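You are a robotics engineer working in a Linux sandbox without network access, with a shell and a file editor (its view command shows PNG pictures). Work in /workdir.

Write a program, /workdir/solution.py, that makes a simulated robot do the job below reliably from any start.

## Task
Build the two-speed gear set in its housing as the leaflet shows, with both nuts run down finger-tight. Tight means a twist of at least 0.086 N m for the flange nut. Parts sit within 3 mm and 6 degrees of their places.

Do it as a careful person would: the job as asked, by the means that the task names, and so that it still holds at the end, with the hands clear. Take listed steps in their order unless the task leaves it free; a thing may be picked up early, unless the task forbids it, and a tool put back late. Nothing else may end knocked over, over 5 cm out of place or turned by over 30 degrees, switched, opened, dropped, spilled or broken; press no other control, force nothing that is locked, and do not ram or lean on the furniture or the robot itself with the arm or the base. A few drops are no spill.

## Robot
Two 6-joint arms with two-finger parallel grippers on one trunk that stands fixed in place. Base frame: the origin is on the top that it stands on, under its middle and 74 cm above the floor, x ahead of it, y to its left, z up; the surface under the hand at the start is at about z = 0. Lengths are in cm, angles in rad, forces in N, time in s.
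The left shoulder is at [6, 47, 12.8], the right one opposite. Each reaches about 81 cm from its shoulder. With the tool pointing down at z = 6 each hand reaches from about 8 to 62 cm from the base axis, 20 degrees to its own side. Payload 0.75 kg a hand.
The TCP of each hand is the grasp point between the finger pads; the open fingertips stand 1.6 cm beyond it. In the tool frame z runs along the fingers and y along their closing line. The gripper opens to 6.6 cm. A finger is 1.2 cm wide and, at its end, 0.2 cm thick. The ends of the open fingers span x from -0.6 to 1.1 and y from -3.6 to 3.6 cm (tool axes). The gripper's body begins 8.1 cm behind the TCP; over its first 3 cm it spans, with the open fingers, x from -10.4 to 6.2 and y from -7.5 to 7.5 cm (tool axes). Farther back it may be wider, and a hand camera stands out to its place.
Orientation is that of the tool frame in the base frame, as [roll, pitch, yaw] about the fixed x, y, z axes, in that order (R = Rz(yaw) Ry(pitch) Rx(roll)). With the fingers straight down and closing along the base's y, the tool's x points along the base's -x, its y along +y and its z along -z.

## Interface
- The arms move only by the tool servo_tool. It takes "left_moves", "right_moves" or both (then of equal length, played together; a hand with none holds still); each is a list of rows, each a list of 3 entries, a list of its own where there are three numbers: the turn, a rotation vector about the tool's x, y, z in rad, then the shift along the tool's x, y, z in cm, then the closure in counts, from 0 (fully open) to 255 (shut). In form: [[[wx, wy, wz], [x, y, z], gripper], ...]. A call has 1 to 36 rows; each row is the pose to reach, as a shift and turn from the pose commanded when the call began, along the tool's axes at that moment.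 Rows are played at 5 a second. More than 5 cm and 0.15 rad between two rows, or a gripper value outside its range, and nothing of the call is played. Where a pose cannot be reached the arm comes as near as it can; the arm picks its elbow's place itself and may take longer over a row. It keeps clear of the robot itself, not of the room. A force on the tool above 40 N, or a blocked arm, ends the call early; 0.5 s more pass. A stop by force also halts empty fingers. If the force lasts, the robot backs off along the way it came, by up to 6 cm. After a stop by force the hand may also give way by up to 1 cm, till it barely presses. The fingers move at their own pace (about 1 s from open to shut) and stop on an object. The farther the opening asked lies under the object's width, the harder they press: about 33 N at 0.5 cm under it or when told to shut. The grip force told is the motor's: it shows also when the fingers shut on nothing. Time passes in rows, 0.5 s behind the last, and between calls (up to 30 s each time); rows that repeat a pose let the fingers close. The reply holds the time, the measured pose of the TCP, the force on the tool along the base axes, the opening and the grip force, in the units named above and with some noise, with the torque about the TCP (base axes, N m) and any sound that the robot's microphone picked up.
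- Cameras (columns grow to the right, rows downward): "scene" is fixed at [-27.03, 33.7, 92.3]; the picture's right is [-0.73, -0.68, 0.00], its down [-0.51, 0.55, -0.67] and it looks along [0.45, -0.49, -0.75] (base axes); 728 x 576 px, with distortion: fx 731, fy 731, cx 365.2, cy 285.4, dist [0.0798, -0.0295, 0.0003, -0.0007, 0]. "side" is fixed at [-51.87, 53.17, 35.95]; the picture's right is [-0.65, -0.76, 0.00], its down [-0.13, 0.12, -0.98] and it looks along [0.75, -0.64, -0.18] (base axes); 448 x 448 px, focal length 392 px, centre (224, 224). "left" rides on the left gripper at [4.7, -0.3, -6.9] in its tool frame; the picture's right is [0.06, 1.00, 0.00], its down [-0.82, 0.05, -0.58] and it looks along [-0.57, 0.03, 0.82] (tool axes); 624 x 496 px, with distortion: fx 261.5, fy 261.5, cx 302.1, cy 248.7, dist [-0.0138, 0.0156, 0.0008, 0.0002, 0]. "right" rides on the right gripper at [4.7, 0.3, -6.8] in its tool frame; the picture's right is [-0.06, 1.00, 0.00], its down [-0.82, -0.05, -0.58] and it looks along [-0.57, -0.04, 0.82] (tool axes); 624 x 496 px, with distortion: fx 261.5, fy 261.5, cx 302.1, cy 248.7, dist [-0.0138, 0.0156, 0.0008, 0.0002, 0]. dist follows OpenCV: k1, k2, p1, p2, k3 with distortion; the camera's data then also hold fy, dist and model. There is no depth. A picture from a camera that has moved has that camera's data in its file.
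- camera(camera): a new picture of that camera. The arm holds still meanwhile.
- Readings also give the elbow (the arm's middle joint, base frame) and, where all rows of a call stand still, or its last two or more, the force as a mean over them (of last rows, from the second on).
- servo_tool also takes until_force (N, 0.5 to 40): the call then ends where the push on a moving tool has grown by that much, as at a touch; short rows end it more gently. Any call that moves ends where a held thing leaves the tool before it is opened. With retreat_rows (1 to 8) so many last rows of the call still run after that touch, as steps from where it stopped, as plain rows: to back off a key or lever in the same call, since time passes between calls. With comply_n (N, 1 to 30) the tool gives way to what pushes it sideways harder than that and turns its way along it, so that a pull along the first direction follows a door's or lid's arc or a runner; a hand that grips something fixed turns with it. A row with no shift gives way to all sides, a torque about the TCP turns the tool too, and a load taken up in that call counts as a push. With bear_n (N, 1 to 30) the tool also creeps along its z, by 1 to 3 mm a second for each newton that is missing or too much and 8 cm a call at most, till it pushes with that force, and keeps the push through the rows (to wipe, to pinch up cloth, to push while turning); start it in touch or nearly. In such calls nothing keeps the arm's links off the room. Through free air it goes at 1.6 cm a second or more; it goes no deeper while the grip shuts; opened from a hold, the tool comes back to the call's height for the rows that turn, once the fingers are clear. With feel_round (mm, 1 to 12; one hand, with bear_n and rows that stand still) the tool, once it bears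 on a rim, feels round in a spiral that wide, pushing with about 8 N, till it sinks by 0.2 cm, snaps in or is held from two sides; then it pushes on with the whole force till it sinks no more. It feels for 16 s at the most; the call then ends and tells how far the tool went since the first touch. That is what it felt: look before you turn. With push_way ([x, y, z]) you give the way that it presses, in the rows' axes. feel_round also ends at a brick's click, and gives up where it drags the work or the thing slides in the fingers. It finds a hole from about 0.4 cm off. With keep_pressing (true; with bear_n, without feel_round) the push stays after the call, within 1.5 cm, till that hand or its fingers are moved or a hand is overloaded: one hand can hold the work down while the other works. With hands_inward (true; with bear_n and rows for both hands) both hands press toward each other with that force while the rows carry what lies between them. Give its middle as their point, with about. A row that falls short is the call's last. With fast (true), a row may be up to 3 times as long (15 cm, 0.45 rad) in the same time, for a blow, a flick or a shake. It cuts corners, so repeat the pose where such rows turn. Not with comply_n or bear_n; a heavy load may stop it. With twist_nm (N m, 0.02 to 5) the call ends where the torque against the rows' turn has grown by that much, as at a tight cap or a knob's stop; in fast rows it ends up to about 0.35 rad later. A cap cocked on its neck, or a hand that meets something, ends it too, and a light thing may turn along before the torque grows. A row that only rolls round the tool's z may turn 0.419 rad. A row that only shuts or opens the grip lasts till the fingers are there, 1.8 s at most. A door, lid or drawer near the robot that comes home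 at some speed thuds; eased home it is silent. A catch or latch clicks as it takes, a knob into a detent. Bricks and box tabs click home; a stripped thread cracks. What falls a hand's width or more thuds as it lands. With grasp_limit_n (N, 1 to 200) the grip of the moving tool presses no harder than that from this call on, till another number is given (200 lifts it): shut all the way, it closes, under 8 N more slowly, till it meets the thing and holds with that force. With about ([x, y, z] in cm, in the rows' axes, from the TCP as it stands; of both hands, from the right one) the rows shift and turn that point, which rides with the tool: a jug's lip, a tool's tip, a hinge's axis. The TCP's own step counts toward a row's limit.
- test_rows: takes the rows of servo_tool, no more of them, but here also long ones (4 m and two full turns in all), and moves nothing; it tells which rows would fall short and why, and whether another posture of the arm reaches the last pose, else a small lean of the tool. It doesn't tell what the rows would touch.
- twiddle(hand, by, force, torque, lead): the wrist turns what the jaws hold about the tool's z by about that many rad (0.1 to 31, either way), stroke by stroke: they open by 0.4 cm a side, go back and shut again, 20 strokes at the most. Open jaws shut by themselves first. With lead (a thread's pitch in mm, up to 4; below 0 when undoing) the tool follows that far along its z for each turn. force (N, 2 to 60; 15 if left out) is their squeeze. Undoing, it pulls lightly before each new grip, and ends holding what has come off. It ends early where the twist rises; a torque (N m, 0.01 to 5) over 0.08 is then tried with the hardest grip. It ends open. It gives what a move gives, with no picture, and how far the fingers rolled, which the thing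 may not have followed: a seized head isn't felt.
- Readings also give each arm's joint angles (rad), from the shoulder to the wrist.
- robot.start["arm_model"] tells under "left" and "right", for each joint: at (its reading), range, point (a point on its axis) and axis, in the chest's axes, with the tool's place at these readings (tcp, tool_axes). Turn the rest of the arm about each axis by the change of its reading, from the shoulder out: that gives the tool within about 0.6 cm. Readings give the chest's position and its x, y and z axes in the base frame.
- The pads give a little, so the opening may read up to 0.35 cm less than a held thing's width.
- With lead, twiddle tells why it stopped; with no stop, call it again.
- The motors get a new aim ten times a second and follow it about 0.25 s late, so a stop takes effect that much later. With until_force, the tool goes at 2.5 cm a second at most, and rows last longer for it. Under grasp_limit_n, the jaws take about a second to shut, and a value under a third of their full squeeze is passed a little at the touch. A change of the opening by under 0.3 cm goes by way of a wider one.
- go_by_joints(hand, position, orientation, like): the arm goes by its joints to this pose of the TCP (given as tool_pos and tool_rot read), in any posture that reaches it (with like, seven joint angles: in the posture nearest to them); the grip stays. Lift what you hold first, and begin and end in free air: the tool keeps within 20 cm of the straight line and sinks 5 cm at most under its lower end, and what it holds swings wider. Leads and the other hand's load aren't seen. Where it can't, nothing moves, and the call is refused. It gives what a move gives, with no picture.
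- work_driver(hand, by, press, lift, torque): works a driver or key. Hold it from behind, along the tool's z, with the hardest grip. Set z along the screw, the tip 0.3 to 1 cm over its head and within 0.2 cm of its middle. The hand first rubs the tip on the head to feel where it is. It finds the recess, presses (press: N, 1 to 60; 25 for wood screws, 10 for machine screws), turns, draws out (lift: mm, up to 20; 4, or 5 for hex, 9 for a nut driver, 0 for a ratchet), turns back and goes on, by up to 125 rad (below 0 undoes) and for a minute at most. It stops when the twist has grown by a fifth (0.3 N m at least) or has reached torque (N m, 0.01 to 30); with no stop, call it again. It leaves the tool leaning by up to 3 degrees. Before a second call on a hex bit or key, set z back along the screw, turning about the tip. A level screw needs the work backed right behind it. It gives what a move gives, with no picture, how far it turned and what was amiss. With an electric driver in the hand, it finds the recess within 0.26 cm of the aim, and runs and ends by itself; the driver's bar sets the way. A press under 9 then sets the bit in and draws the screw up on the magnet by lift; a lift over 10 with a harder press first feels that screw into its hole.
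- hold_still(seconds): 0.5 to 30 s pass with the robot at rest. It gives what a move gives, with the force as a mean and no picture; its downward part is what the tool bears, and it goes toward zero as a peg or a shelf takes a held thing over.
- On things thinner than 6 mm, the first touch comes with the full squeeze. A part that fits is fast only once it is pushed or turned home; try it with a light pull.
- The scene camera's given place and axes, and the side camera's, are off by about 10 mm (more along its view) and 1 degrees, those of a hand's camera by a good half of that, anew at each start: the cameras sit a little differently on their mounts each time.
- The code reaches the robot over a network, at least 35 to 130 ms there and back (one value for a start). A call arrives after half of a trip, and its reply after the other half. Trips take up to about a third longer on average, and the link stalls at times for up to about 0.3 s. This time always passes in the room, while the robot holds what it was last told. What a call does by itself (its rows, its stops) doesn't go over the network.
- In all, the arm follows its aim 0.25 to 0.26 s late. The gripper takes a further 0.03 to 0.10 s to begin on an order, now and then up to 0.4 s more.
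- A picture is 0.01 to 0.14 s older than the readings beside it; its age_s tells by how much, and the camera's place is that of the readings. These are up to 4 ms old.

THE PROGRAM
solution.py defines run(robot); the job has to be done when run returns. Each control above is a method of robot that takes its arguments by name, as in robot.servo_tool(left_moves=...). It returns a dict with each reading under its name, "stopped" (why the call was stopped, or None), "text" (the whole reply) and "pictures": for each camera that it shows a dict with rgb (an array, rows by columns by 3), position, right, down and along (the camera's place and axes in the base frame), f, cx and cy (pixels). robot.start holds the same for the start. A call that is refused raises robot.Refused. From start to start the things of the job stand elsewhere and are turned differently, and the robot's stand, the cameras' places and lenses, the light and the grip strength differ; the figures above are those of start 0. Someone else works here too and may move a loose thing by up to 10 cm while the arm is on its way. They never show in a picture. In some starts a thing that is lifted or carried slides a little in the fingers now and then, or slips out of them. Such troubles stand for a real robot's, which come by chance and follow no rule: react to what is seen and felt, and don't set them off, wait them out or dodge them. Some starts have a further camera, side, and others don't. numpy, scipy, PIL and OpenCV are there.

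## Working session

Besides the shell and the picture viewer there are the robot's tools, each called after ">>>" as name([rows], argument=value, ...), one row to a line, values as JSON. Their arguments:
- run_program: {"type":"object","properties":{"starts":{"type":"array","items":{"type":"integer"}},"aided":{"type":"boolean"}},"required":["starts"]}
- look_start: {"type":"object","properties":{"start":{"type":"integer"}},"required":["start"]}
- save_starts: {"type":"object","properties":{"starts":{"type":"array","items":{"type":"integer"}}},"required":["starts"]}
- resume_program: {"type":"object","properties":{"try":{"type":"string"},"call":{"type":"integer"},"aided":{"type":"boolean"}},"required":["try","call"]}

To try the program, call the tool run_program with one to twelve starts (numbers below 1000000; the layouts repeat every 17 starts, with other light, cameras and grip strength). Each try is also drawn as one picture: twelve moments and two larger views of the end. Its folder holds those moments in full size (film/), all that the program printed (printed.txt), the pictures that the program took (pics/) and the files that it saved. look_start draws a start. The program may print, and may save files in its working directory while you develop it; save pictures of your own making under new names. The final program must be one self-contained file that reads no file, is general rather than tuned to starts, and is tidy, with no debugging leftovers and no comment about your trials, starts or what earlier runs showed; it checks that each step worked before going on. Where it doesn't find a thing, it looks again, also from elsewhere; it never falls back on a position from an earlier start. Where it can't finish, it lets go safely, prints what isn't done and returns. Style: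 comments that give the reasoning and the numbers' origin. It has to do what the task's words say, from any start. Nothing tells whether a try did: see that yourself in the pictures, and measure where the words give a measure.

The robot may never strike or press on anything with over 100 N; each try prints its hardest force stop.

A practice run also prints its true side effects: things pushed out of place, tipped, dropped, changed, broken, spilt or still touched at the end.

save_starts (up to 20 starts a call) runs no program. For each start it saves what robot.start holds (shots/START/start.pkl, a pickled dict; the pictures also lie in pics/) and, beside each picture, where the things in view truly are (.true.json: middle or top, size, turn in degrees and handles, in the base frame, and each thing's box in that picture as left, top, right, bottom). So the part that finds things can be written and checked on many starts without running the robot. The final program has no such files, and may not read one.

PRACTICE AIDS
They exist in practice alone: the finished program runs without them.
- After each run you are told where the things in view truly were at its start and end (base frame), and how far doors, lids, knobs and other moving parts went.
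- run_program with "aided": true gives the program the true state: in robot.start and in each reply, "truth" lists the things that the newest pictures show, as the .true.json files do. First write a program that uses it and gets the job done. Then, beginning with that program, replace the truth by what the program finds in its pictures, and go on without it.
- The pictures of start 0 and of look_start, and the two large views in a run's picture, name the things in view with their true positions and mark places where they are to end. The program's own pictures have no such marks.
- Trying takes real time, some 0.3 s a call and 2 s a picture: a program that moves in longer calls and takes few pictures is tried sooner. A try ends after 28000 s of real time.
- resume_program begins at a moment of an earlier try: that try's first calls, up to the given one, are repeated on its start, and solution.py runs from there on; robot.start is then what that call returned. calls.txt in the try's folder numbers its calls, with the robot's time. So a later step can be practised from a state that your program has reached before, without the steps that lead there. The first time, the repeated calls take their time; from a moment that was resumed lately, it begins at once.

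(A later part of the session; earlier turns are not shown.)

```bash
cd /workdir && cat build.py && cat dev/x_drop.py && cat dev/sub.py && cat dev/lib.py
```

```text
import sys,glob,re
src=''.join(open(f).read() for f in sorted(glob.glob('/workdir/src/*.py')))
if 'final' in sys.argv:
    src=''.join(l for l in src.splitlines(True) if not re.match(r'\s*(dbg|save)\(',l))
    src=src.rstrip()+'\n'
else:
    src+='\n'+open('/workdir/dev/hook.py').read()+''.join(open(f).read() for f in sys.argv[1:])
compile(src,'solution.py','exec'); open('/workdir/solution.py','w').write(src)
def dev_lay(job,thing,rest,rng):
    """dev only: lay a part on its side and forget it"""
    shape=thing.shape; moves=[]
    for _ in range(60):
        spot=shift(rng.uniform(12,42),np.clip(thing.pose[1,3]+rng.uniform(-20,20),-40,40))@about(Z,rng.uniform(0,7))@rest
        if job.room(carry(spot,shape.corners[::5]),thing)>1.0:
            m=job.best_move(thing,shift(z=1.2)@spot,spot[2,3]+1)
            if m.cost<100: moves.append(m)
            if len(moves)>1: break
    if not moves: return dbg('NOLAY')
    m=min(moves,key=lambda m:m.cost); arm=m.arm
    dbg('LAY',shape.name,m.cost,m.goal[:2,3],tilt_of(m.grasp@DOWN))
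    job.pick(m)
    job.travel(arm,m.goal@inv(arm.hold))
    arm.grip(shape.width+1.6); arm.held=None; job.lost_at=m.goal[:2,3]+rng.normal(0,3,2)
    arm.move(shift(z=4)@arm.tool)
def dev_drop(job,task,rng):
    """dev only: open the fingers part of the way"""
    m=job.fetch(task); arm=m.arm
    way=arm.line(shift(z=rng.uniform(1,7))@arm.tool,level(m.goal,max(task.top+1.5,rng.uniform(4,11)))@inv(arm.hold),1.5)
    u=max(rng.uniform(-.3,1),0); pose=way[int(u*len(way))]
    while job.room(np.vstack([carry(pose,hand_points(6.6)),carry(pose@arm.hold,task.shape.corners)]))<1: pose=shift(z=1)@pose
    job.travel(arm,arm.leaned(pose,pose[:3,3]))
    arm.grip(min(task.shape.width+1,6.6)); arm.grip(0)
    dbg('DROP',task.shape.name,u,(arm.tool@arm.hold)[:3,3])
_do=Job.do
def do(job,task):
    seed=int(abs(job.robot.start['left_tool_pos'][0])*100); rng=np.random.default_rng(seed+len(job.built))
    try:
        if MODE=='lay' and task.shape in (INPUT_SHAFT,OUTPUT_SHAFT,RAIL,FORK,NUT):
            dev_lay(job,[t for t in job.loose if t.shape is task.shape][-1],task.shape.rests[min(1,len(task.shape.rests)-1)],rng)
        if MODE=='drop' and rng.random()<.5: dev_drop(job,task,rng)
    except Trouble as e: dbg('DEVTROUBLE',e)
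    _do(job,task)
Job.do=do
def sub(f,a,b):
    f={'a':'src/a_geom.py','b':'src/b_shape.py','c':'src/c_parts.py','d':'src/d_view.py','e':'src/e_arm.py','f':'src/f_bench.py','g':'src/g_job.py'}.get(f,f)
    s=open(f).read(); assert s.count(a)==1,(f,a,s.count(a)); open(f,'w').write(s.replace(a,b))
import glob,os,sys,pickle,json,time
for _f in sorted(glob.glob('/workdir/src/*.py')): exec(compile(open(_f).read(),_f,'exec'))
from mont import mont
np.set_printoptions(precision=3,suppress=True,linewidth=190)
NAMES={id(v):k for k,v in list(globals().items()) if isinstance(v,Shape)}
_vi=View.__init__
def _init(s,p,things=()):
    _vi(s,p,things); s.rgb=p['rgb']
View.__init__=_init
def start(s): return pickle.load(open(f'/workdir/shots/{s}/start.pkl','rb'))
def draw(v,items,k=2,crop=None,text=None,gamma=1,mask=True,at=None):
    im=cv2.LUT(np.ascontiguousarray(v.rgb[...,::-1]),(255*(np.arange(256)/255)**gamma).astype('u1'))
    if mask: im[cv2.morphologyEx(v.free,cv2.MORPH_GRADIENT,np.ones((2,2),'u1'))>0]=(255,120,0)
    im=cv2.resize(im,None,fx=k,fy=k,interpolation=cv2.INTER_CUBIC)
    for (shape,M),col in zip(items,itertools.cycle([(0,255,0),(0,0,255),(255,0,255),(0,255,255)])):
        P,W=v.edges(shape,M)
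        for p in v.pixels(carry(M,P)): cv2.circle(im,tuple(np.rint(((p+.5)*k-.5)*16).astype(int)),14,col,-1,cv2.LINE_AA,4)
    if crop:
        s,M=items[0]; c=v.pixels(carry(M,s.points.mean(0)))*k if at is None else np.array(at)*k
        im=cv2.getRectSubPix(im,(crop,crop) if np.isscalar(crop) else crop,tuple(np.clip(np.rint(c),0,[im.shape[1]-2,im.shape[0]-2])+.5))
    if text: cv2.putText(im,text,(3,14),0,.45,(0,0,0),3); cv2.putText(im,text,(3,14),0,.45,(255,255,255),1)
    return im
exec(open('/workdir/dev/hook.py').read()); np.set_printoptions(precision=3,suppress=True,linewidth=190)
class Run:
    def __init__(s,name):
        s.dir=(glob.glob(f'/workdir/runs/{name}') or glob.glob(f'/workdir/runs/{name}*'))[0]; s.name=os.path.basename(s.dir); s.E=[]; f=open(s.dir+'/rec.pkl','rb')
        while True:
            try: s.E.append(pickle.load(f))
            except Exception: break
        s.pics={p['id']:p for e in s.of('call') for p in e['reply']['pictures'].values()}
    def of(s,kind): return [e for e in s.E if e['kind']==kind]
    def view(s,e):
        v=View(dict(s.pics[e['view']],rgb=cv2.imread(f"{s.dir}/im/{e['view']}.png")[...,::-1]),[Thing(globals()[n],p) for n,p in e.get('things',()) if n]); v.pose=e['cam']
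        for c,m in e['covers']: v.cover(carry(v.pose,c),m)
        return v
    def state(s,name='end'):
        with open(f'{s.dir}/state_{name}.pkl','rb') as f: return _U(f).load()
def runs(pat): return [Run(os.path.basename(d)) for d in sorted(glob.glob(f'/workdir/runs/{pat}*')) if os.path.exists(d+'/rec.pkl')]
from truth import layout
TN={'ball bearing':'BEARING','input shaft':'INPUT_SHAFT','output shaft':'OUTPUT_SHAFT','small drive gear':'SMALL_DRIVE','large driven gear':'LARGE_DRIVEN','large drive gear':'LARGE_DRIVE','small driven gear':'SMALL_DRIVEN','grooved shift collar':'COLLAR','spacer sleeve':'SLEEVE','shift fork':'FORK','bearing plate':'PLATE','flange nut':'NUT','shift rail':'RAIL'}
def truepose(t):
    n=TN[t['name']]; M=shift(*t['centre'][:2],t['foot_top_z'][0])@about(Z,np.radians(t['yaw']))
    return n,M@{'FORK':shift(2.3),'PLATE':shift(0,1.15)}.get(n,np.eye(4))
def truelayout(R):
    T=[truepose(t) for t in layout(int(R.name.split('start')[1])%17)]
    return T+[('RACK',shift(*M[:2,3])) for n,M in T if n=='OUTPUT_SHAFT']
def calviews(R,b):
    for e in R.of('look'):
        a=[a for a in b.arms if a.side==e['side']][0]; tool=a.true_tool(e['joints'],a.trim)
        v=R.view(dict(e,cam=tool@a.mount,covers=[])); v.things=[b.housing]
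        for side,backs in itertools.product((-1,1),((0,1.5),(1.5,3),(3,7))): v.cover(carry(tool,finger_corners(e['width'],side,backs)))
        yield v
```

```bash
cd /workdir && cat src/a_geom.py src/b_shape.py src/c_parts.py
```

```text
import itertools
from collections import namedtuple

import cv2
import numpy as np
from scipy.optimize import least_squares
from scipy.spatial.transform import Rotation

# ---------------------------------------------------------------------------
# Poses: 4 x 4 matrices (or stacks of them), in cm and rad
# ---------------------------------------------------------------------------

norm, inv, PI = np.linalg.norm, np.linalg.inv, np.pi
X, Y, Z = range(3)
UP = np.array([0.0, 0.0, 1.0])


class Trouble(Exception):
    """A step did not work out; the message says what was seen."""


def shift(x=0.0, y=0.0, z=0.0):
    m = np.eye(4)
    m[:3, 3] = x, y, z
    return m


def about(axis, angle):
    i, j = (axis + 1) % 3, (axis + 2) % 3
    m = np.zeros(np.shape(angle) + (4, 4)) + np.eye(4)
    m[..., i, i] = m[..., j, j] = np.cos(angle)
    m[..., j, i], m[..., i, j] = np.sin(angle), -np.sin(angle)
    return m


def turn(vector):
    m = np.eye(4)
    m[:3, :3] = cv2.Rodrigues(np.array(vector, float))[0]
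    return m


def step(six):
    """The move [shift, rotation vector] as a pose."""
    return shift(*six[:3]) @ turn(six[3:])


def between(a, b):
    """The move, in a's axes, that takes pose a to pose b."""
    m = inv(a) @ b
    turns = Rotation.from_matrix(m[..., :3, :3].reshape(-1, 3, 3)).as_rotvec()
    return np.concatenate([m[..., :3, 3], turns.reshape(m.shape[:-2] + (3,))], -1)


def restate(pose):
    """The matrix that rewrites a small move of the outer frame in the axes of pose."""
    back = pose[:3, :3].T
    return np.block([[back, back @ np.cross(np.eye(3), pose[:3, 3]).T], [np.zeros((3, 3)), back]])


def carry(pose, points):
    turned = np.asarray(points, float) @ np.swapaxes(pose[..., :3, :3], -1, -2)
    return turned + (pose[:3, 3] if pose.ndim == 2 else pose[..., None, :3, 3])


def yaw_of(pose):
    return np.arctan2(pose[1, 0] - pose[0, 1], pose[0, 0] + pose[1, 1])


def tilt_of(pose):
    return np.arccos(np.clip(pose[2, 2], -1, 1))


def apart(a, b):
    """Distance between two poses as seen from above."""
    return norm(a[:2, 3] - b[:2, 3])


def wrap(angle, period=2 * PI):
    return (angle + period / 2) % period - period / 2


def unit(v):
    return v / np.maximum(norm(v, axis=-1, keepdims=True), 1e-9)


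def doubt(side, height, tilt, yaw, pivot=0.0):
    """Covariance of a pose from standard deviations; it tilts about the height pivot."""
    to_foot = restate(shift(z=-pivot))
    return to_foot @ np.diag(np.square([side, side, height, tilt, tilt, yaw])) @ to_foot.T


# ---------------------------------------------------------------------------
# Shapes: every part is a stack of flat outlines drawn out along its z
# ---------------------------------------------------------------------------

def circle(radius, x=0.0, y=0.0, corners=48):
    a = (np.arange(corners) + 0.5) * 2 * PI / corners
    return np.c_[x + radius * np.cos(a), y + radius * np.sin(a)]


def hexagon(flats, x=0.0, y=0.0):
    """A flat faces along x."""
    return circle(flats / np.sqrt(3), x, y, 6)


def box(x0, x1, y0, y1, radius=0.01):
    a = np.linspace(0, PI / 2, 7)
    middles = [(x1 - radius, y1 - radius), (x0 + radius, y1 - radius),
               (x0 + radius, y0 + radius), (x1 - radius, y0 + radius)]
    return np.vstack([m + radius * np.c_[np.cos(a + k * PI / 2), np.sin(a + k * PI / 2)]
                      for k, m in enumerate(middles)])


def along(outline, count):
    """Evenly spread points of a closed outline, and its directions there."""
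    sides = np.roll(outline, -1, 0) - outline
    ends = np.r_[0, np.cumsum(norm(sides, axis=1))]
    at = (np.arange(count) + 0.5) * ends[-1] / count
    i = np.searchsorted(ends, at) - 1
    return outline[i] + unit(sides[i]) * (at - ends[i])[:, None], unit(sides[i])


class Slab:
    """An outline with holes, between two heights."""
    CELL = 0.025

    def __init__(self, outline, z0, z1, holes=()):
        self.corners = np.vstack([np.insert(outline, 2, z, 1) for z in (z0, z1)])
        self.low, self.high = np.r_[outline.min(0), z0], np.r_[outline.max(0), z1]
        size = (self.high - self.low)[:2]
        self.filled = np.zeros((size[::-1] / self.CELL).astype(int) + 2, np.uint8)
        for line, value in [(outline, 1)] + [(hole, 0) for hole in holes]:
            cells = np.rint((line - self.low[:2]) / self.CELL).astype(np.int32)
            cv2.fillPoly(self.filled, [cells], value)
        rows, columns = np.nonzero(cv2.erode(self.filled, np.ones((7, 7), np.uint8), borderValue=0))
        heights = np.random.default_rng(0).uniform(z0, z1, len(rows))
        self.inside = np.c_[self.low[:2] + self.CELL * np.c_[columns, rows], heights][::len(rows) // 30]
        # As an obstacle it is a box, its corners rounded to give the area of its hull.
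        hull = cv2.contourArea(cv2.convexHull(outline.astype(np.float32)))
        self.corner = min(np.sqrt(max(size.prod() - hull, 0) / (4 - PI)), size.min() / 2)

    def blocks(self, points, eye):
        ray = eye - points
        ray[ray == 0] = 1e-9
        a, b = (self.low - points) / ray, (self.high - points) / ray
        # The first millimetre of a ray is left out, or edges would hide themselves.
        enter = np.maximum(np.minimum(a, b).max(1), 0.1 / norm(ray, axis=1))
        leave = np.minimum(np.maximum(a, b).min(1), 1)
        hit = enter < leave
        if hit.any():
            t = np.linspace(enter[hit], leave[hit], 12)[..., None]
            cells = np.rint((points[hit] + t * ray[hit] - self.low) / self.CELL).astype(int)
            hit[hit] = self.filled[cells[..., 1], cells[..., 0]].any(0)
        return hit

    def distance(self, points):
        """Everything under the slab counts as solid too."""
        out = np.maximum(self.low - points, points - self.high)[..., :2] + self.corner
        side = norm(np.maximum(out, 0), axis=-1) + np.minimum(out.max(-1), 0) - self.corner
        return np.maximum(side, points[..., 2] - self.high[2])


# Which half of a level edge shows well. Those of the underside show from below only.
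NEAR, FAR, ROUND, UNDER = 1, -1, 0, 2


class Shape:
    """Slabs, and those edges of them that show in a picture. The origin is at the foot.

    face: the height at which most edges lie; fold: how often it repeats in a turn (0: round).
    """

    def __init__(self, face=0.0, fold=1):
        self.face, self.fold = face, fold
        self.slabs, self.walls = [], []
        self.points, self.ways, self.sides = np.zeros((0, 3)), np.zeros((0, 3)), np.zeros(0)
        self.corners = np.zeros((0, 3))
        self.radius = self.height = 0.0

    def slab(self, outline, z0, z1, *holes):
        self.slabs.append(Slab(outline, z0, z1, holes))
        self.corners = np.vstack([self.corners, self.slabs[-1].corners])
        self.radius = max(self.radius, norm(outline, axis=1).max())
        self.height = max(self.height, z1)

    def edge(self, points, ways, side=ROUND):
        self.points = np.vstack([self.points, points])
        self.ways = np.vstack([self.ways, np.broadcast_to(ways, points.shape)])
        self.sides = np.r_[self.sides, np.full(len(points), side)]

    def line(self, a, b, count):
        self.edge(np.linspace(a, b, count + 4)[2:-2], unit(np.subtract(b, a)))

    def rim(self, outline, z, count, side=ROUND, keep=None):
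        """A level edge with the material on its left; side tells which half shows well."""
        points, ways = along(outline, count)
        kept = keep(*points.T) if keep else slice(None)
        self.edge(np.insert(points[kept], 2, z, 1), np.insert(ways[kept], 2, 0, 1), side)

    def wall(self, outline, z0, z1, count):
        """A convex upright wall: its two outermost lines depend on the viewer."""
        self.walls.append((outline, np.linspace(z0, z1, count + 2)[1:-1]))

    def edges(self, eye):
        """Points and directions of the edges that show from eye."""
        outs = np.cross(self.ways, UP)
        facing = np.where(self.sides == UNDER, eye[2] < self.points[:, 2],
                          ((eye - self.points) * outs).sum(1) * self.sides >= 0)
        points, ways, outs = [self.points[facing]], [self.ways[facing]], [outs[facing]]
        for outline, heights in self.walls:
            rays = (outline - eye[:2]) @ [1, 1j]
            bearing = np.angle(rays * rays.mean().conjugate())
            for i in (bearing.argmin(), bearing.argmax()) if np.ptp(bearing) < 2 else ():
                repeat = np.ones((len(heights), 1))
                points.append(np.c_[repeat * outline[i], heights])
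                ways.append(repeat * UP)
                outs.append(repeat * np.r_[unit(outline[i] - outline.mean(0)), 0])
        points, ways = np.vstack(points), np.vstack(ways)
        shown = ~self.hides(points + 0.05 * np.vstack(outs), eye)
        return points[shown], ways[shown]

    def hides(self, points, eye):
        hidden = np.zeros(len(points), bool)
        for slab in self.slabs:
            hidden |= slab.blocks(points, eye)
        return hidden


# ---------------------------------------------------------------------------
# The parts. All sizes are measured in close pictures of the hand cameras.
# ---------------------------------------------------------------------------

# Axes of the gear set in the housing, whose x runs from the input to the output shaft.
INPUT, OUTPUT, RAIL_AT = (-2.06, 0.0), (2.06, 0.0), (5.48, -3.4)
STUDS = (-7.8, 0.0), (7.8, 0.0)
DECK, BOSS_TOP, PILLAR_TOP, STUD_TOP = 2.4, 5.55, 8.53, 10.48


def housing_shape():
    s = Shape(face=0.92)
    base, block = box(-12.5, 12.5, -6.6, 6.6), box(-9.6, 9.6, -4.98, 3.6, 1.19)
    s.slab(base * 0.995, 0, 0.92)
    s.rim(base, 0.92, 160, FAR)
    s.rim(base, 0.15, 160, NEAR)
    s.slab(block, 0.92, DECK)
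    s.rim(block, DECK, 140)
    for at in itertools.product((-11.4, 11.4), (-5.5, 5.5)):
        s.slab(hexagon(1.1, *at), 0.92, 1.42)
        s.rim(hexagon(1.1, *at), 1.42, 12)
    for at in (INPUT, OUTPUT):
        s.rim(circle(1.68, *at), DECK - 0.06, 36)
    for at in STUDS:
        pillar, stud = circle(1.05, *at), circle(0.48, *at)
        s.slab(box(at[0] - 0.3, at[0] + 0.3, 0, 2.6), DECK, 4.4)
        s.slab(circle(1.35, *at), DECK, 4.8)
        s.slab(pillar, DECK, PILLAR_TOP)
        s.rim(pillar, PILLAR_TOP, 24)
        s.wall(pillar, 6.1, PILLAR_TOP, 6)
        s.slab(stud, PILLAR_TOP, STUD_TOP)
        s.rim(stud, PILLAR_TOP, 16, NEAR)
        s.wall(stud, PILLAR_TOP, STUD_TOP, 8)
        s.rim(circle(0.41, *at), STUD_TOP, 16, FAR)
    boss = circle(0.97, *RAIL_AT)
    s.slab(boss, DECK, BOSS_TOP)
    s.rim(boss, BOSS_TOP, 24)
    s.wall(boss, DECK, BOSS_TOP, 6)
    s.rim(circle(0.42, *RAIL_AT), BOSS_TOP - 0.04, 16)
    return s


def rack_shape():
    s = Shape(face=1.8, fold=2)
    block, ears = box(-1.8, 1.8, -6.8, 6.8, 0.3), box(-1.2, 1.2, -9, 9)
    s.slab(block, 0, 1.8)
    s.rim(block, 1.8, 100)
    s.rim(block, 0.0, 100, NEAR)
    s.slab(ears, 0, 0.3)
    s.rim(ears, 0.3, 120, keep=lambda x, y: abs(y) > 7)
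    for y in (-8, 8):
        s.rim(circle(0.45, 0, y), 0.55, 16)
    return s


def bearing_shape():
    s = Shape(face=1.0, fold=0)
    s.slab(circle(1.6), 0, 0.95, circle(0.6))
    s.rim(circle(1.595), 0.85, 48, FAR)
    s.rim(circle(1.565), 0.05, 32, NEAR)
    s.rim(circle(1.332), 1.05, 48)
    s.rim(circle(0.92), 1.05, 36)
    s.rim(circle(0.605)[::-1], 0.95, 24)
    return s


def gear_shape(teeth, root, tip, bore):
    s = Shape(face=1.3, fold=np.gcd(teeth, 6 if len(bore) == 6 else 0))
    flank = np.array([(root, 0.2), ((root + tip) / 2, 0.19), (tip, 0.07)])
    tooth = np.r_[flank * [1, -1], flank[::-1]] @ [1, 1j]
    ring = np.outer(np.exp(2j * PI * np.arange(teeth) / teeth), tooth).ravel()
    outline = np.c_[ring.real, ring.imag]
    s.slab(outline, 0.1, 1.3, bore)
    s.slab(circle(1.1), 0, 1.4, bore)
    for z, side in (1.3, ROUND), (0.1, NEAR):
        s.rim(outline, z, 11 * teeth, side, keep=lambda x, y: np.hypot(x, y) > root + 0.2)
    s.rim(bore[::-1], 1.37, 30)
    return s


def sleeve_shape():
    s = Shape(face=2.0, fold=0)
    outside, bore = circle(1.093), circle(0.8)
    s.slab(outside, 0, 2, bore)
    s.rim(outside, 1.98, 48)
    s.rim(bore[::-1], 1.98, 36)
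    s.rim(outside, 0.05, 48, NEAR)
    s.wall(outside, 0, 2, 12)
    s.rim(outside, 0, 36, UNDER)
    s.rim(bore[::-1], 0, 30, UNDER)
    return s


def collar_shape():
    s = Shape(face=2.0, fold=0)
    for radius, z0, z1 in (1.6, 0, 0.55), (1.2, 0, 2), (1.6, 1.45, 1.95):
        s.slab(circle(radius), z0, z1, circle(0.71))
    s.rim(circle(1.603), 1.95, 60)
    s.rim(circle(0.72)[::-1], 1.92, 36)
    for z in 0.08, 0.52, 1.49:
        s.rim(circle(1.6), z, 24, NEAR)
    for radius, z0, z1 in (1.6, 0, 0.55), (1.2, 0.55, 1.45), (1.6, 1.45, 2):
        s.wall(circle(radius), z0, z1, 3)
    s.rim(circle(1.6), 0, 48, UNDER)
    s.rim(circle(0.72)[::-1], 0, 30, UNDER)
    return s


def nut_shape():
    s = Shape(face=1.0, fold=6)
    s.slab(circle(1.03), 0, 0.2, circle(0.5))
    s.slab(hexagon(1.72), 0, 1, circle(0.5))
    s.rim(hexagon(1.72), 1.0, 48)
    s.rim(circle(0.5)[::-1], 1.0, 30)
    s.rim(circle(1.03), 0.05, 30, NEAR)
    s.wall(hexagon(1.72), 0.2, 1, 4)
    s.rim(circle(1.03), 0, 48, UNDER)
    s.rim(circle(0.5)[::-1], 0, 30, UNDER)
    return s


def shaft_shape(body, fold):
    s = Shape(face=8.2, fold=fold)
    journal, shoulder = circle(0.58), circle(0.98)
    for outline, z0, z1 in (journal, 0, 8.1), (shoulder, 1, 1.5), (body, 1.5, 6.3):
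        s.slab(outline, z0, z1)
    s.rim(journal, 0.12, 16, NEAR)
    s.rim(shoulder, 1.02, 24, NEAR)
    s.rim(shoulder, 1.5, 40)
    s.rim(body, 1.5, 24, NEAR)
    s.wall(body, 1.5, 6.3, 16)
    s.wall(journal, 6.4, 8.1, 8)
    s.rim(journal, 8.06, 24)
    s.rim(circle(0.44), 8.2, 16)
    for corner in body[:fold]:
        s.line([*corner, 1.5], [*corner, 6.3], 16)
    return s


def rail_shape():
    s = Shape(face=6.8, fold=0)
    s.slab(circle(0.39), 0, 6.72)
    s.wall(circle(0.39), 0.1, 6.7, 26)
    s.rim(circle(0.39), 0.1, 16, NEAR)
    s.rim(circle(0.39), 6.72, 24, FAR)
    s.rim(circle(0.34), 6.75, 20, NEAR)
    return s


def fork_shape():
    """The origin is under the boss, and the prongs point along -x."""
    s = Shape(face=0.6)
    half = np.array([(-0.6, 0.68), (-3.1, 1.02), (-4.01, 1.85), (-5.58, 1.85), (-5.58, 1.5),
                     (-5.13, 1.28), (-4.31, 1.28), (-3.57, 0.55)])
    blade, boss = np.r_[half, half[::-1] * [1, -1]], circle(0.98)
    s.slab(blade, 0, 0.6)
    s.rim(blade, 0.6, 130, keep=lambda x, y: x < -0.9)
    s.rim(blade, 0.02, 130, NEAR, keep=lambda x, y: x < -0.9)
    s.slab(boss, 0, 2.4, circle(0.43))
    s.rim(boss, 2.38, 36)
    s.rim(boss, 0.02, 36, NEAR, keep=lambda x, y: x > -0.6)
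    s.wall(boss, 0.5, 2.4, 8)
    s.rim(circle(0.43)[::-1], 2.33, 20)
    s.rim(blade, 0, 130, UNDER, keep=lambda x, y: x < -0.7)
    s.rim(boss, 0, 36, UNDER, keep=lambda x, y: x > -0.6)
    s.rim(circle(0.43)[::-1], 0, 20, UNDER)
    return s


def plate_shape():
    s = Shape(face=1.0)
    bar, tab = box(-9.17, 9.17, -2.27, 2.27, 1.2), box(4.28, 6.68, -4.6, -1.4, 0.8)
    holes = [circle(0.53, *at) for at in STUDS] + [circle(0.47, *RAIL_AT)]
    pockets = [circle(1.66, *at) for at in (INPUT, OUTPUT)]
    bores = [circle(0.99, *at) for at in (INPUT, OUTPUT)]
    s.slab(bar, 0, 0.5, *holes, *bores)
    s.slab(bar, 0.5, 1, *holes, *pockets)
    s.slab(tab, 0, 1, *holes)
    for z, side in (1.0, FAR), (0.0, NEAR):
        s.rim(bar, z, 150, side, keep=lambda x, y: (y > 0) | (abs(x - 5.48) > 1.3))
        s.rim(tab, z, 40, side, keep=lambda x, y: y < -2.4)
    for hole in holes:
        s.rim(hole[::-1], 0.93, 20)
    for pocket, bore in zip(pockets, bores):
        s.rim(pocket[::-1], 0.95, 36)
        s.rim(bore[::-1], 0.5, 24)
        s.rim(bore[::-1], 0.0, 24, NEAR)
    return s


def post_shape(*steps):
    s = Shape()
    for radius, height in steps:
        s.slab(circle(radius), 0, height)
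    return s


def kind(shape, name, colour, patch, width=0.0, grip_height=0.0, grips=24, first_grip=0.0,
         rests=((Y, 0),)):
    """Add what tells a part from the others, and how it is held.

    patch: points of its face that have its colour. The fingertips take it at grip_height,
    where it is that wide, from one of so many evenly spread headings.
    rests: the ways it can lie on the table, as turns from upright.
    """
    shape.name, shape.colour, shape.patch = name, colour, np.insert(patch, 2, shape.face, 1)
    shape.width, shape.grip_height = width, grip_height
    shape.headings = first_grip + np.arange(grips) * 2 * PI / grips
    shape.rests = []
    for axis, angle in rests:
        corners = carry(about(axis, angle), shape.corners)
        shape.rests.append(shift(z=-corners[:, 2].min()) @ about(axis, angle))
    return shape


SMALL, LARGE = (12, 1.26, 1.88), (18, 2.08, 2.71)
HOUSING = housing_shape()
RACK = kind(rack_shape(), "shaft rack", "bright", box(-1.4, 1.4, -6.3, 6.3, 1.3))
BEARING = kind(bearing_shape(), "ball bearing", "red", circle(1.14), 3.2, 0.48)
INPUT_SHAFT = kind(shaft_shape(hexagon(1.28), 6), "input shaft", "dark", circle(0.2), 1.16, 6.5,
                   rests=[(Y, 1.63)])
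OUTPUT_SHAFT = kind(shaft_shape(circle(0.685), 0), "output shaft", "bright", circle(0.2), 1.16, 6.5,
                    rests=[(Y, 1.63)])
SMALL_DRIVE = kind(gear_shape(*SMALL, hexagon(1.47)), "small drive gear", "dark",
                   circle(1.05), 3.76, 0.3, 12)
SMALL_DRIVEN = kind(gear_shape(*SMALL, circle(0.72)), "small driven gear", "bright",
                    circle(1.05), 3.76, 0.3, 12)
LARGE_DRIVE = kind(gear_shape(*LARGE, hexagon(1.47)), "large drive gear", "dark",
                   circle(1.6), 5.4, 0.4, 18)
LARGE_DRIVEN = kind(gear_shape(*LARGE, circle(0.72)), "large driven gear", "bright",
                    circle(1.6), 5.4, 0.4, 18)
GEARS = SMALL_DRIVE, SMALL_DRIVEN, LARGE_DRIVE, LARGE_DRIVEN
SLEEVE = kind(sleeve_shape(), "spacer sleeve", "bronze", circle(0.97), 2.2, 0.9,
              rests=[(Y, 0), (Y, PI / 2)])
COLLAR = kind(collar_shape(), "shift collar", "bright", circle(1.15), 3.2, 1.2,
              rests=[(Y, 0), (Y, PI / 2)])
FORK = kind(fork_shape(), "shift fork", "bronze", box(-3.2, -1.5, -0.4, 0.4, 0.3), 1.98, 1.0,
            rests=[(Y, 0), (X, PI / 2), (X, -PI / 2), (Y, PI + 0.37)])
RAIL = kind(rail_shape(), "shift rail", "bright", circle(0.15), 0.78, 5.6, rests=[(Y, PI / 2)])
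PLATE = kind(plate_shape(), "bearing plate", "dark", box(-6, 6, -1.95, 1.95, 1.9), 4.6, 0.3, 2)
NUT = kind(nut_shape(), "flange nut", "bright", circle(0.7), 1.72, 0.35, 12, PI / 6,
           rests=[(Y, 0), (Y, 1.78), (Y, PI)])
# The robot's own camera post and the feet of its arms, with some room to spare.
POST, ARM_FOOT = post_shape((5.5, 8), (4, 90)), post_shape((10, 2), (7, 17))


class Thing:
    """rack: the rack that it stands in; stray: it need not stand level on bare table."""

    def __init__(self, shape, pose, rack=None, stray=False):
        self.shape, self.pose, self.rack, self.stray = shape, pose, rack, stray
```

```bash
cd /workdir && cat src/d_view.py src/e_arm.py
```

```text
# ---------------------------------------------------------------------------
# Pictures: a shape is found by laying its edges over the edges of the picture
# ---------------------------------------------------------------------------

# share: the part of the edges in view that were found; count: how many were in view;
# weight: the inverse covariance that the picture alone gives the pose.
# Mixes of the logarithms of red, green and blue that shade does not change, and the range that a
# colour has in them, less the table's value.
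HUES = {"bronze": ((1, 0, -1), 0.2, 9), "red": ((1, -2, 1), 0.27, 9),
        "bright": ((1, -2, 1), 0.055, 0.155), "dark": ((1, -2, 1), 0.13, 0.3)}
Fit = namedtuple("Fit", "pose share count weight")


def credit(fit):
    """A fit's share, discounted where few edges were in view."""
    return fit.share * fit.count / (fit.count + 15)


def sample(image, pixels, how=cv2.INTER_LINEAR):
    return cv2.remap(image, pixels.astype(np.float32), None, how)


class View:
    """A picture, the pose of its camera, and the known things that may hide others."""

    def __init__(self, picture, things=()):
        self.focal = np.array([picture["f"], picture.get("fy", picture["f"])])
        self.centre = np.array([picture["cx"], picture["cy"]])
        self.lens = np.array(picture.get("dist", np.zeros(5)), float)
        self.pose = shift(*picture["position"])
        axes = np.array([picture["right"], picture["down"], picture["along"]]).T
        self.pose[:3, :3] = Rotation.from_matrix(axes).as_matrix()
        self.things = list(things)
        self.take(cv2.GaussianBlur(np.asarray(picture["rgb"], np.float32), (0, 0), 0.7))
        self.free = np.zeros(self.image.shape[:2], np.uint8)
        self.free[4:-4, 4:-4] = 1

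    def take(self, image):
        self.image = image
        self.slope_x = cv2.Scharr(image, -1, 1, 0, scale=1 / 32)
        self.slope_y = cv2.Scharr(image, -1, 0, 1, scale=1 / 32)
        self.grain = np.median(norm(self.slope_x[::3, ::3], axis=2))

    def single_out(self, colour, table_tint):
        """Mark what has a colour's hue. Round steel shows its outline in nothing else."""
        mix, low, high = HUES[colour]
        hue = np.log(self.image + 3) @ mix - table_tint[1:] @ mix[::2]
        self.marked = cv2.medianBlur(np.float32(np.clip(np.minimum(hue - low, high - hue) / 0.06 + 0.5, 0, 1)), 3)
        self.marked[self.free == 0] = np.nan
        if colour == "bright":
            self.take(np.dstack([0.25 * self.image, 120 * cv2.GaussianBlur(np.nan_to_num(self.marked), (0, 0), 0.7)]))

    def pixels(self, points):
        seen = carry(inv(self.pose), points)
        depth = np.maximum(seen[..., 2], 0.3)
        x, y = np.clip(seen[..., 0] / depth, -20, 20), np.clip(seen[..., 1] / depth, -20, 20)
        k1, k2, p1, p2, k3 = self.lens
        r = np.minimum(x * x + y * y, 3)
        bend = 1 + r * (k1 + r * (k2 + r * k3))
        bent = np.stack([x * bend + 2 * p1 * x * y + p2 * (r + 2 * x * x),
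                         y * bend + 2 * p2 * x * y + p1 * (r + 2 * y * y)], -1)
        return bent * self.focal + self.centre

    def cover(self, corners, margin=4):
        """Leave out what lies behind the convex body with these corners."""
        hull = cv2.convexHull(np.rint(self.pixels(corners)).astype(np.int32))
        cv2.fillConvexPoly(self.free, hull, 0)
        cv2.polylines(self.free, [hull], True, 0, 2 * margin)

    def wipe_known(self):
        """Leave out the edges of the known things, so that no other shape can lean on them."""
        strokes = []
        for thing in self.things:
            pose = self.fit(thing.shape, thing.pose, doubt(0.2, 0.1, 0.01, 0.03)).pose
            points, ways = self.edges(thing.shape, pose)
            ends = points[:, None] + ways[:, None] * [[-0.2], [0.2]]
            strokes += list(np.rint(self.pixels(carry(pose, ends))).astype(np.int32))
        cv2.polylines(self.free, strokes, False, 0, 5)

    def shows(self, points, but=None):
        """Which points are in sight; the thing of shape and pose `but` hides none."""
        if not len(points):
            return np.zeros(0, bool)
        shown = sample(self.free, self.pixels(points)[None], cv2.INTER_NEAREST)[0] > 0
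        for thing in self.things:
            if not (but and thing.shape is but[0] and apart(thing.pose, but[1]) < 2):
                local = inv(thing.pose)
                shown[shown] = ~thing.shape.hides(carry(local, points[shown]),
                                                  (local @ self.pose)[:3, 3])
        return shown

    def tints(self, points, but=None):
        """Colours of those points in sight, as logarithms: green, red and blue over green."""
        points = points[self.shows(points, but)]
        if not len(points):
            return np.full((1, 3), np.nan)
        red, green, blue = np.log(sample(self.image, self.pixels(points)[None])[0, :, :3] + 3).T
        return np.c_[green, red - green, blue - green]

    def edges(self, shape, pose):
        points, ways = shape.edges((inv(pose) @ self.pose)[:3, 3])
        shown = self.shows(carry(pose, points), (shape, pose))
        return points[shown], ways[shown]

    def project(self, pose, points, ways):
        """Pixels of edge points, the normals there, and how far moves of pose shift them."""
        pixels = self.pixels(carry(pose, points))
        tangents = unit(self.pixels(carry(pose, points + 0.02 * ways)) - pixels)
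        normals = np.c_[tangents[:, 1], -tangents[:, 0]]
        relative = inv(self.pose) @ pose
        seen = carry(relative, points)
        pull = normals * self.focal / seen[:, 2:]
        pull = np.c_[pull, -(pull * seen[:, :2]).sum(1) / seen[:, 2]] @ relative[:3, :3]
        return pixels, normals, np.c_[pull, np.cross(points, pull)]

    def slopes(self, pixels, normals):
        """Colour change across and along each edge, for a row of pixels to each normal."""
        gx = sample(self.slope_x, pixels, cv2.INTER_CUBIC)
        gy = sample(self.slope_y, pixels, cv2.INTER_CUBIC)
        nx, ny = normals[:, 0, None, None], normals[:, 1, None, None]
        return norm(gx * nx + gy * ny, axis=2), norm(gy * nx - gx * ny, axis=2)

    def match(self, pixels, normals, reach):
        """How far off the likeliest edge lies along each normal, and how much it counts."""
        offsets = np.arange(-reach - 1, reach + 1.01, 0.5)
        across, lengthwise = self.slopes(pixels[:, None] + normals[:, None] * offsets[:, None],
                                         normals)
        inner = across[:, 1:-1]
        peak = ((inner >= across[:, :-2]) & (inner > across[:, 2:])
                & (inner > 1.5 * lengthwise[:, 1:-1]) & (inner > 3 * self.grain + 0.5))
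        merit = peak * np.sqrt(inner) * np.exp(-(offsets[1:-1] / reach) ** 2)
        row, best = np.arange(len(pixels)), merit.argmax(1) + 1
        before, top, after = (across[row, best + k] for k in (-1, 0, 1))
        summit = 0.25 * (after - before) / np.maximum(2 * top - before - after, 1e-6)
        found = peak.any(1)
        return found * (offsets[best] + summit), found * top / (top + 8 * self.grain + 3)

    def fit(self, shape, pose, spread, reaches=(5, 3, 2, 1.5), expected=None):
        """Robust least squares from pose on; expected and spread are what is known before."""
        expected = pose if expected is None else expected
        prior = inv(spread)
        for reach in reaches:
            points, ways = self.edges(shape, pose)
            if len(points) < 8:
                return Fit(expected, 0.0, 0, np.zeros((6, 6)))
            pixels, normals, moves = self.project(pose, points, ways)
            moves[:, 5] *= shape.fold > 0
            gaps, trust = self.match(pixels, normals, reach)
            change = np.zeros(6)
            for _ in range(4):
                # An edge is good to half a pixel; those that disagree fade out.
                weights = trust / 0.5 ** 2 / (1 + ((gaps - moves @ change) * 4 / reach) ** 2)
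                weight = moves.T @ (moves * weights[:, None])
                pull = moves.T @ (weights * gaps) + prior @ between(pose, expected)
                change = np.linalg.solve(weight + prior, pull)
            pose = pose @ step(change)
        share = np.mean((trust > 0) & (abs(gaps - moves @ change) < 1))
        return Fit(pose, share, len(points), weight)

    def slide(self, shape, pose, reach):
        """Move the shape by up to reach pixels to where it lies best: (merit, pose)."""
        points, ways = self.edges(shape, pose)
        if len(points) < 8:
            return 0.0, pose
        every = len(points) // 120 + 1
        pixels, normals, _ = self.project(pose, points[::every], ways[::every])
        row = np.arange(-reach, reach + 1, 2.0)
        offsets = np.stack(np.meshgrid(row, row), -1).reshape(-1, 2)
        across, lengthwise = self.slopes(pixels[:, None] + offsets, normals)
        merit = (np.maximum(across - lengthwise, 0) / (across + 8)).mean(0)
        ray = carry(inv(self.pose) @ pose, points.mean(0))
        moved = ray / ray[2] + np.r_[offsets[merit.argmax()] / self.focal, 0]
        swing = turn(np.cross(unit(ray), unit(moved)))
        return merit.max(), self.pose @ swing @ inv(self.pose) @ pose

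    def hunt(self, shape, pose, spread, tries, reach):
        """A fit from afar: it starts from the best of many poses drawn from the spread."""
        draws = np.random.default_rng(0).multivariate_normal(np.zeros(6), spread, tries)
        draws[0] = 0
        starts = sorted((self.slide(shape, pose @ step(draw), reach) for draw in draws),
                        key=lambda start: -start[0])
        fits = [self.fit(shape, start, spread, (8, 6, 4, 3, 2, 1.5)[2 * (reach < 16):], pose)
                for _, start in starts[:4]]
        return max([self.fit(shape, pose, spread)] + fits, key=credit)


class Plan:
    """A picture redrawn as seen from above, true for things at one height."""

    def __init__(self, view, middle, reach, height, cell):
        self.view, self.cell, self.height = view, cell, height
        row = np.arange(-reach, reach, cell)
        self.corner = np.asarray(middle[:2]) + row[0]
        x, y = np.meshgrid(middle[0] + row, middle[1] + row)
        pixels = view.pixels(np.dstack([x, y, np.full_like(x, height)]))
        blur = 0.4 * cell * view.focal[0] / norm(view.pose[:3, 3] - [*middle[:2], height])
        image = sample(cv2.GaussianBlur(view.image, (0, 0), blur), pixels)
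        image -= cv2.GaussianBlur(image, (0, 0), 2.5)  # soft shadows are no edges
        gx, gy = (cv2.Scharr(image, -1, *order, scale=1 / 32) for order in ((1, 0), (0, 1)))
        # Doubling the angle of the slope makes dark-on-light and light-on-dark alike.
        field = np.dstack([(gx * gx - gy * gy).sum(2), 2 * (gx * gy).sum(2)])
        free = sample(view.free, pixels, cv2.INTER_NEAREST)
        field *= (free / ((gx * gx + gy * gy).sum(2) + (2 * view.grain + 2) ** 2))[..., None]
        self.field = field

    def find(self, shape, count, yaws=None):
        """The best few places of an upright shape: (merit, pose)."""
        level = abs(shape.points[:, 2] - shape.face) < 0.15
        points, ways = (a[level, :2] @ [1, 1j] for a in (shape.points, shape.ways))
        half = int(abs(points).max() / self.cell) + 2
        if yaws is None:
            period = 2 * PI / shape.fold if shape.fold else 1e-3
            yaws = np.linspace(0, period, int(period * half / 1.5) + 1, endpoint=False)
        best, turned = np.zeros((2,) + self.field.shape[:2], np.float32)
        padded = np.pad(self.field, ((half, half), (half, half), (0, 0)))
        for yaw in yaws:
            at, doubled = points * np.exp(1j * yaw) / self.cell, -(ways * np.exp(1j * yaw)) ** 2
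            stamp = np.zeros((2 * half + 1, 2 * half + 1, 2), np.float32)
            cells = tuple(np.rint([at.imag + half, at.real + half]).astype(int))
            np.add.at(stamp, cells, np.c_[doubled.real, doubled.imag] / len(points))
            merit = cv2.matchTemplate(padded, stamp, cv2.TM_CCORR)
            turned[merit > best] = yaw
            best = np.maximum(best, merit)
        found = []
        for _ in range(count):
            _, merit, _, (i, j) = cv2.minMaxLoc(best)
            place = shift(*self.corner + self.cell * np.array([i, j]), self.height - shape.face)
            found.append((merit, place @ about(Z, turned[j, i])))
            cv2.circle(best, (i, j), half // 2, 0, -1)
        return found


# ---------------------------------------------------------------------------
# The arms
# ---------------------------------------------------------------------------

# From the task's text and robot.start["arm_model"]: waist, shoulder, elbow and a wrist of
# three joints whose axes meet. The upper arm is cranked against the shoulder's zero.
SHOULDERS = {"left": np.array([6, 47, 12.8]), "right": np.array([6, -47, 12.8])}
UPPER_ARM, FOREARM, HAND, CRANK = 30.585, 30.0, 19.975, 0.19595
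JOINT_AXES = Z, Y, Y, Z, Y, Z
DOWN = about(Y, PI)
# Joint ranges less a margin; elbow and wrist also keep away from their straight postures.
LOWEST = np.array([-2.9, -1.6, 0.55, -2.9, 0.3, -2.9])
HIGHEST = np.array([2.9, 1.15, 2.95, 2.9, 2.1, 2.9])
# Measured between aims and readings: a joint stops short by its friction (rad), the more so
# under load, and yields to that load (both in rad per N m).
FRICTION = np.array([4.8, 3.4, 4.6, 1.7, 1.6, 5.2]) * 1e-3
BINDING = np.array([0, 1.12, 0.77, 1, 1, 0]) * 1e-3
YIELD = np.array([0, 2.35, 2.5, 4.5, 2.4, 0]) * 1e-3
# Play behind the motors, which no reading shows (rad).
PLAY = np.array([1, 1, 1.5, 3, 3, 4]) * 1e-3
# The end of a finger in the tool frame, from the task's text and the hand's own pictures.
FULL_OPEN, TIP_X, TIP_Z = 6.6, 0.2, 1.7


def links(side, joints):
    """The frames of the six joints and of the tool."""
    angles = joints + [0, CRANK, -CRANK, 0, 0, 0]
    frame, frames = shift(*SHOULDERS[side]), []
    for j, length in enumerate((0, UPPER_ARM, FOREARM, 0, 0, HAND)):
        frames.append(frame @ about(JOINT_AXES[j], angles[..., j]))
        frame = frames[-1] @ shift(z=length)
    return frames + [frame]


def posture(side, tool):
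    """Joint angles for a tool pose, elbow up; out of reach the elbow comes out straight."""
    wrist = tool[..., :3, 3] - HAND * tool[..., :3, 2] - SHOULDERS[side]
    span = np.clip(norm(wrist, axis=-1), 1, UPPER_ARM + FOREARM - 1e-6)
    waist = np.arctan2(wrist[..., 1], wrist[..., 0])
    shoulder = (np.arctan2(norm(wrist[..., :2], axis=-1), wrist[..., 2])
                - np.arccos((UPPER_ARM ** 2 + span ** 2 - FOREARM ** 2) / (2 * UPPER_ARM * span)))
    elbow = np.arccos((span ** 2 - UPPER_ARM ** 2 - FOREARM ** 2) / (2 * UPPER_ARM * FOREARM))
    rest = about(Y, -shoulder - elbow) @ about(Z, -waist) @ tool
    return np.stack([waist, shoulder - CRANK, elbow + CRANK,
                     np.arctan2(rest[..., 1, 2], rest[..., 0, 2]),
                     np.arccos(np.clip(rest[..., 2, 2], -1, 1)),
                     np.arctan2(rest[..., 2, 1], -rest[..., 2, 0])], -1)


def gravity(side, joints):
    """Torque of the arm's weight on each joint (N m), for rough masses of its three limbs."""
    frames = links(side, joints)
    torques = np.zeros(np.shape(joints))
    for k, kg, middle in (1, 0.93, [-1.2, 0, 20.7]), (2, 0.85, [0, 0, 18.2]), (5, 0.9, [-0.8, 0, 10]):
        for j in range(k + 1):
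            lever = (frames[k] @ [*middle, 1])[..., :3] - frames[j][..., :3, 3]
            twist = np.cross(lever, -0.0981 * kg * UP)
            torques[..., j] += (twist * frames[j][..., :3, JOINT_AXES[j]]).sum(-1)
    return torques


def finger_edges():
    """The outline of the open fingers as their own camera sees it."""
    s = Shape()
    for side in (-1, 1):
        y = side * FULL_OPEN / 2
        s.line([-0.157, y, TIP_Z], [0.834, y, TIP_Z], 10)
        s.line([-0.157, y, TIP_Z], [-1.243, y + side * 0.306, TIP_Z - 3], 20)
        s.line([0.834, y + side * 0.182, TIP_Z], [1.236, y + side * 1.062, TIP_Z - 2], 20)
    return s


def finger_corners(opening, side, backs):
    """The corners of a finger's cross-sections, so far back from its tip."""
    return np.array([(x, side * (opening / 2 + y), TIP_Z - back) for back in backs
                     for x in (-0.16 - 0.36 * back, 0.83 + 0.2 * back + 0.25 * max(back - 1.5, 0))
                     for y in (0.1 * back, 0.18 + 0.44 * back - 0.15 * max(back - 3, 0))])


def hand_points(opening):
    """Points on the hand's surface: fingers, body, camera and the camera's bracket."""
    sections = np.vstack([finger_corners(opening, side, np.arange(0, 7.1, 0.7))
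                          for side in (-1, 1)]).reshape(-1, 2, 2, 3)
    points = [np.linspace(sections[:, 0], sections[:, 1], 4).reshape(-1, 3)]
    for x0, x1, y, z in (-2.5, 2.5, 7.5, -7.3), (3, 6.5, 1.5, -6.3), (-10.5, -4, 2.5, -9.3):
        points.append(list(itertools.product(np.linspace(x0, x1, 4), np.linspace(-y, y, int(y) + 2),
                                             (z, z - 4))))
    return np.vstack(points)


def eased(rows):
    """The parts of a way that is so many full rows long, with short rows at both ends."""
    count = np.arange(1, int(rows + min(rows, 1)) + 3)
    lengths = np.minimum(np.minimum(count, count[::-1]), 3)
    return np.cumsum(lengths) / lengths.sum()


class Arm:
    """One arm. It is told true poses and makes up for what its readings get wrong."""

    # Expected size of the joints' zero errors, their bending per N m, and the camera's seat.
    TRIM_SPREAD = np.r_[[0.04] * 6, 1e-6, 0.002, 0.002, 0.01, 0.01, 0.01, [0.5] * 3, [0.01] * 3]

    def __init__(self, robot, side):
        self.robot, self.side = robot, side
        self.trim = np.zeros(18)
        self.sightings = []
        self.slack = np.eye(4)
        self.opening = FULL_OPEN
        self.read(robot.hold_still(seconds=0.5))
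        self.lose_aim()
        view = View(robot.camera(camera=side)["pictures"][side])
        self.told_mount = inv(links(side, self.joints)[-1]) @ view.pose
        self.fingers = self.view = self.table_tint = None
        self.held = self.hold = None

    def read(self, reply):
        tool = shift(*reply[self.side + "_tool_pos"])
        tool[:3, :3] = Rotation.from_euler("xyz", reply[self.side + "_tool_rot"]).as_matrix()
        self.joints = posture(self.side, tool)
        self.width = reply[self.side + "_grip_width"]
        self.twist = reply[self.side + "_wrist_torque"][2]

    def true_tool(self, joints, trim):
        bent = joints + trim[..., :6] + trim[..., 6:12] * gravity(self.side, joints)
        return links(self.side, bent)[-1]

    @property
    def tool(self):
        return self.true_tool(self.joints, self.trim) @ self.slack

    @property
    def mount(self):
        return self.told_mount @ step(self.trim[12:])

    def joints_for(self, tool):
        """The readings at which the tool is truly at that pose."""
        joints = posture(self.side, tool @ inv(self.slack)) - self.trim[:6]
        return joints - self.trim[6:12] * gravity(self.side, joints)

    def margin(self, tool):
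        """How far (rad) the joints stay inside their ranges at that pose."""
        joints = self.joints_for(tool)
        return np.minimum(joints - LOWEST, HIGHEST - joints).min(-1)

    def leaned(self, tool, pivot):
        """That pose, its fingers raised away from the shoulder if it is out of reach."""
        outward = pivot - SHOULDERS[self.side]
        facing = shift(*pivot) @ about(Z, np.arctan2(outward[1], outward[0]))
        poses = facing @ about(Y, -np.arange(0, 1.0, 0.03)) @ inv(facing) @ tool
        return poses[np.argmax(self.joints_for(poses)[:, 2] > LOWEST[2])]

    def spread(self, pose, play=PLAY):
        """Covariance that loose joints give the apparent pose of a thing at rest."""
        frames = links(self.side, self.joints)
        moves = np.array([restate(inv(frames[j]) @ pose)[:, 3 + JOINT_AXES[j]] * play[j]
                          for j in range(6)])
        return moves.T @ moves + doubt(0.02, 0.02, 0.001, 0.001)

    def aim_for(self, joints, drag=0.0):
        """The aim that brings the joints there; drag is the way each is turning, from -1 to 1."""
        load = gravity(self.side, joints)
        return joints + (FRICTION + BINDING * abs(load)) * drag - YIELD * load

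    def lose_aim(self):
        """Rows are relative to an aim that cannot be read, so it has to be guessed."""
        self.aim, self.aim_gain = self.aim_for(self.joints), 1.0

    def play(self, aims, **options):
        """Send joint aims as rows, and tell whether they were all played."""
        closure = round(255 * np.clip(1 - self.opening / FULL_OPEN, 0, 1))
        while aims:
            poses = links(self.side, np.array([self.aim] + aims[:36]))[-1]
            shifts, turns = norm(between(poses[:-1], poses[1:]).reshape(-1, 2, 3), axis=2).T
            # A call stays under half a turn, where a rotation vector would jump.
            count = max(np.searchsorted(np.cumsum(turns), 3.0), 1)
            rows = [[move[3:].tolist(), move[:3].tolist(), closure]
                    for move in between(poses[0], poses[1:count + 1])]
            reply = self.robot.servo_tool(**{self.side + "_moves": rows}, **options,
                                          fast=bool(shifts.max() > 4.9 or turns.max() > 0.148))
            self.read(reply)
            self.aim, aims = aims[count - 1].copy(), aims[count:]
            if reply["stopped"] or "out of reach" in reply["text"]:
                self.lose_aim()
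                if "commanded pose is now the measured one" in reply["text"]:
                    self.aim = self.joints.copy()
                return False
        return True

    def line(self, start, end, pace):
        """Poses on the straight way, eased at both ends; pace is the longest row in cm."""
        # The hand must spin the way that its last joint allows, not the shortest way.
        change = posture(self.side, end) - posture(self.side, start)
        spin = change[5] - change[0]
        move = between(start, end @ about(Z, -spin))
        rows = max(norm(move[:3]) / pace, (norm(move[3:]) + abs(spin)) * 20 / pace)
        return [start @ step(move * part) @ about(Z, spin * part) for part in eased(rows)]

    def move(self, *poses, pace=5.0, **how):
        return self.follow([pose for start, end in zip((self.tool,) + poses, poses)
                            for pose in self.line(start, end, pace)], **how)

    def follow(self, way, touching=False, rest=0):
        """One row to each pose, every joint aimed ahead by its friction and its sag."""
        aims, last, drag = [], self.joints, 0.0
        for joints in self.joints_for(np.array(way)):
            drag = np.clip(drag + (joints - last) / 0.0007, -1, 1)
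            aims.append(self.aim_for(joints, drag))
            last = joints
        played = self.play(aims + aims[-1:] * rest)
        if played and not touching:
            # In free air, what is left of the way shows the error of the guessed aim.
            self.aim += self.aim_gain * (self.joints - last)
            self.aim_gain = max(self.aim_gain / (1 + self.aim_gain), 0.2)
        return played

    def roll(self, angle, pace, **options):
        """Turn the last joint alone, pace rad to a row."""
        return self.play([self.aim + np.eye(6)[5] * angle * part for part in eased(abs(angle) / pace)],
                         **options)

    def grip(self, opening):
        self.opening = opening
        self.play([self.aim_for(self.joints)])

    def holds(self):
        """The pads give, so the opening reads up to 0.35 cm under the part's width."""
        return -0.4 < self.width - self.held.shape.width < 0.3

    def check_hold(self):
        if not self.holds():
            raise Trouble(f"the {self.held.shape.name} is not in the fingers")

    def look(self, things=()):
        view = View(self.robot.camera(camera=self.side)["pictures"][self.side], things)
        self.joints = posture(self.side, view.pose @ inv(self.told_mount))
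        self.slack = np.eye(4)
        view.pose = self.tool @ self.mount
        if self.fingers is None and self.width > FULL_OPEN - 0.05:
            self.find_fingers(view)
        for side, backs in itertools.product((-1, 1), ((0, 1.5), (1.5, 3), (3, 7))):
            view.cover(carry(self.tool, finger_corners(self.width, side, backs)))
        return view

    def find_fingers(self, view):
        """The fingertips in the picture tell how the camera sits on the hand."""
        to_tool = restate(inv(self.mount))
        spread = to_tool @ np.diag(self.TRIM_SPREAD[12:] ** 2) @ to_tool.T
        fit = view.hunt(finger_edges(), self.tool, spread, 16, 40)
        if fit.share > 0.8:
            self.fingers = inv(view.pose) @ fit.pose, fit.weight
            self.trim[12:] = between(self.told_mount, inv(fit.pose) @ view.pose)
            view.pose = self.tool @ self.mount

    def note(self, view, fit):
        """Keep a sighting of the housing for the calibration."""
        weight = inv(self.spread(fit.pose) + inv(fit.weight + 1e-3 * np.eye(6)))
        self.sightings.append((self.joints, inv(view.pose) @ fit.pose, np.linalg.cholesky(weight)))

    def misfit(self, trim, housing):
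        """Weighted disagreement of the sightings with a trim and a housing pose."""
        errors = [trim / self.TRIM_SPREAD]
        mount = self.told_mount @ step(trim[12:])
        if self.fingers:
            seen, weight = self.fingers
            weight = inv(inv(weight + 1e-3 * np.eye(6)) + doubt(0.02, 0.05, 0.02, 0.003, TIP_Z))
            errors.append(between(seen, inv(mount)) @ np.linalg.cholesky(weight))
        if self.sightings:
            joints, seen, roots = map(np.array, zip(*self.sightings))
            off = between(seen, inv(self.true_tool(joints, trim) @ mount) @ housing)
            off = np.einsum("ni,nij->nj", off, roots)
            errors.append((off / (1 + (off ** 2).sum(1, keepdims=True) / 30) ** 0.25).ravel())
        return np.concatenate(errors)
```

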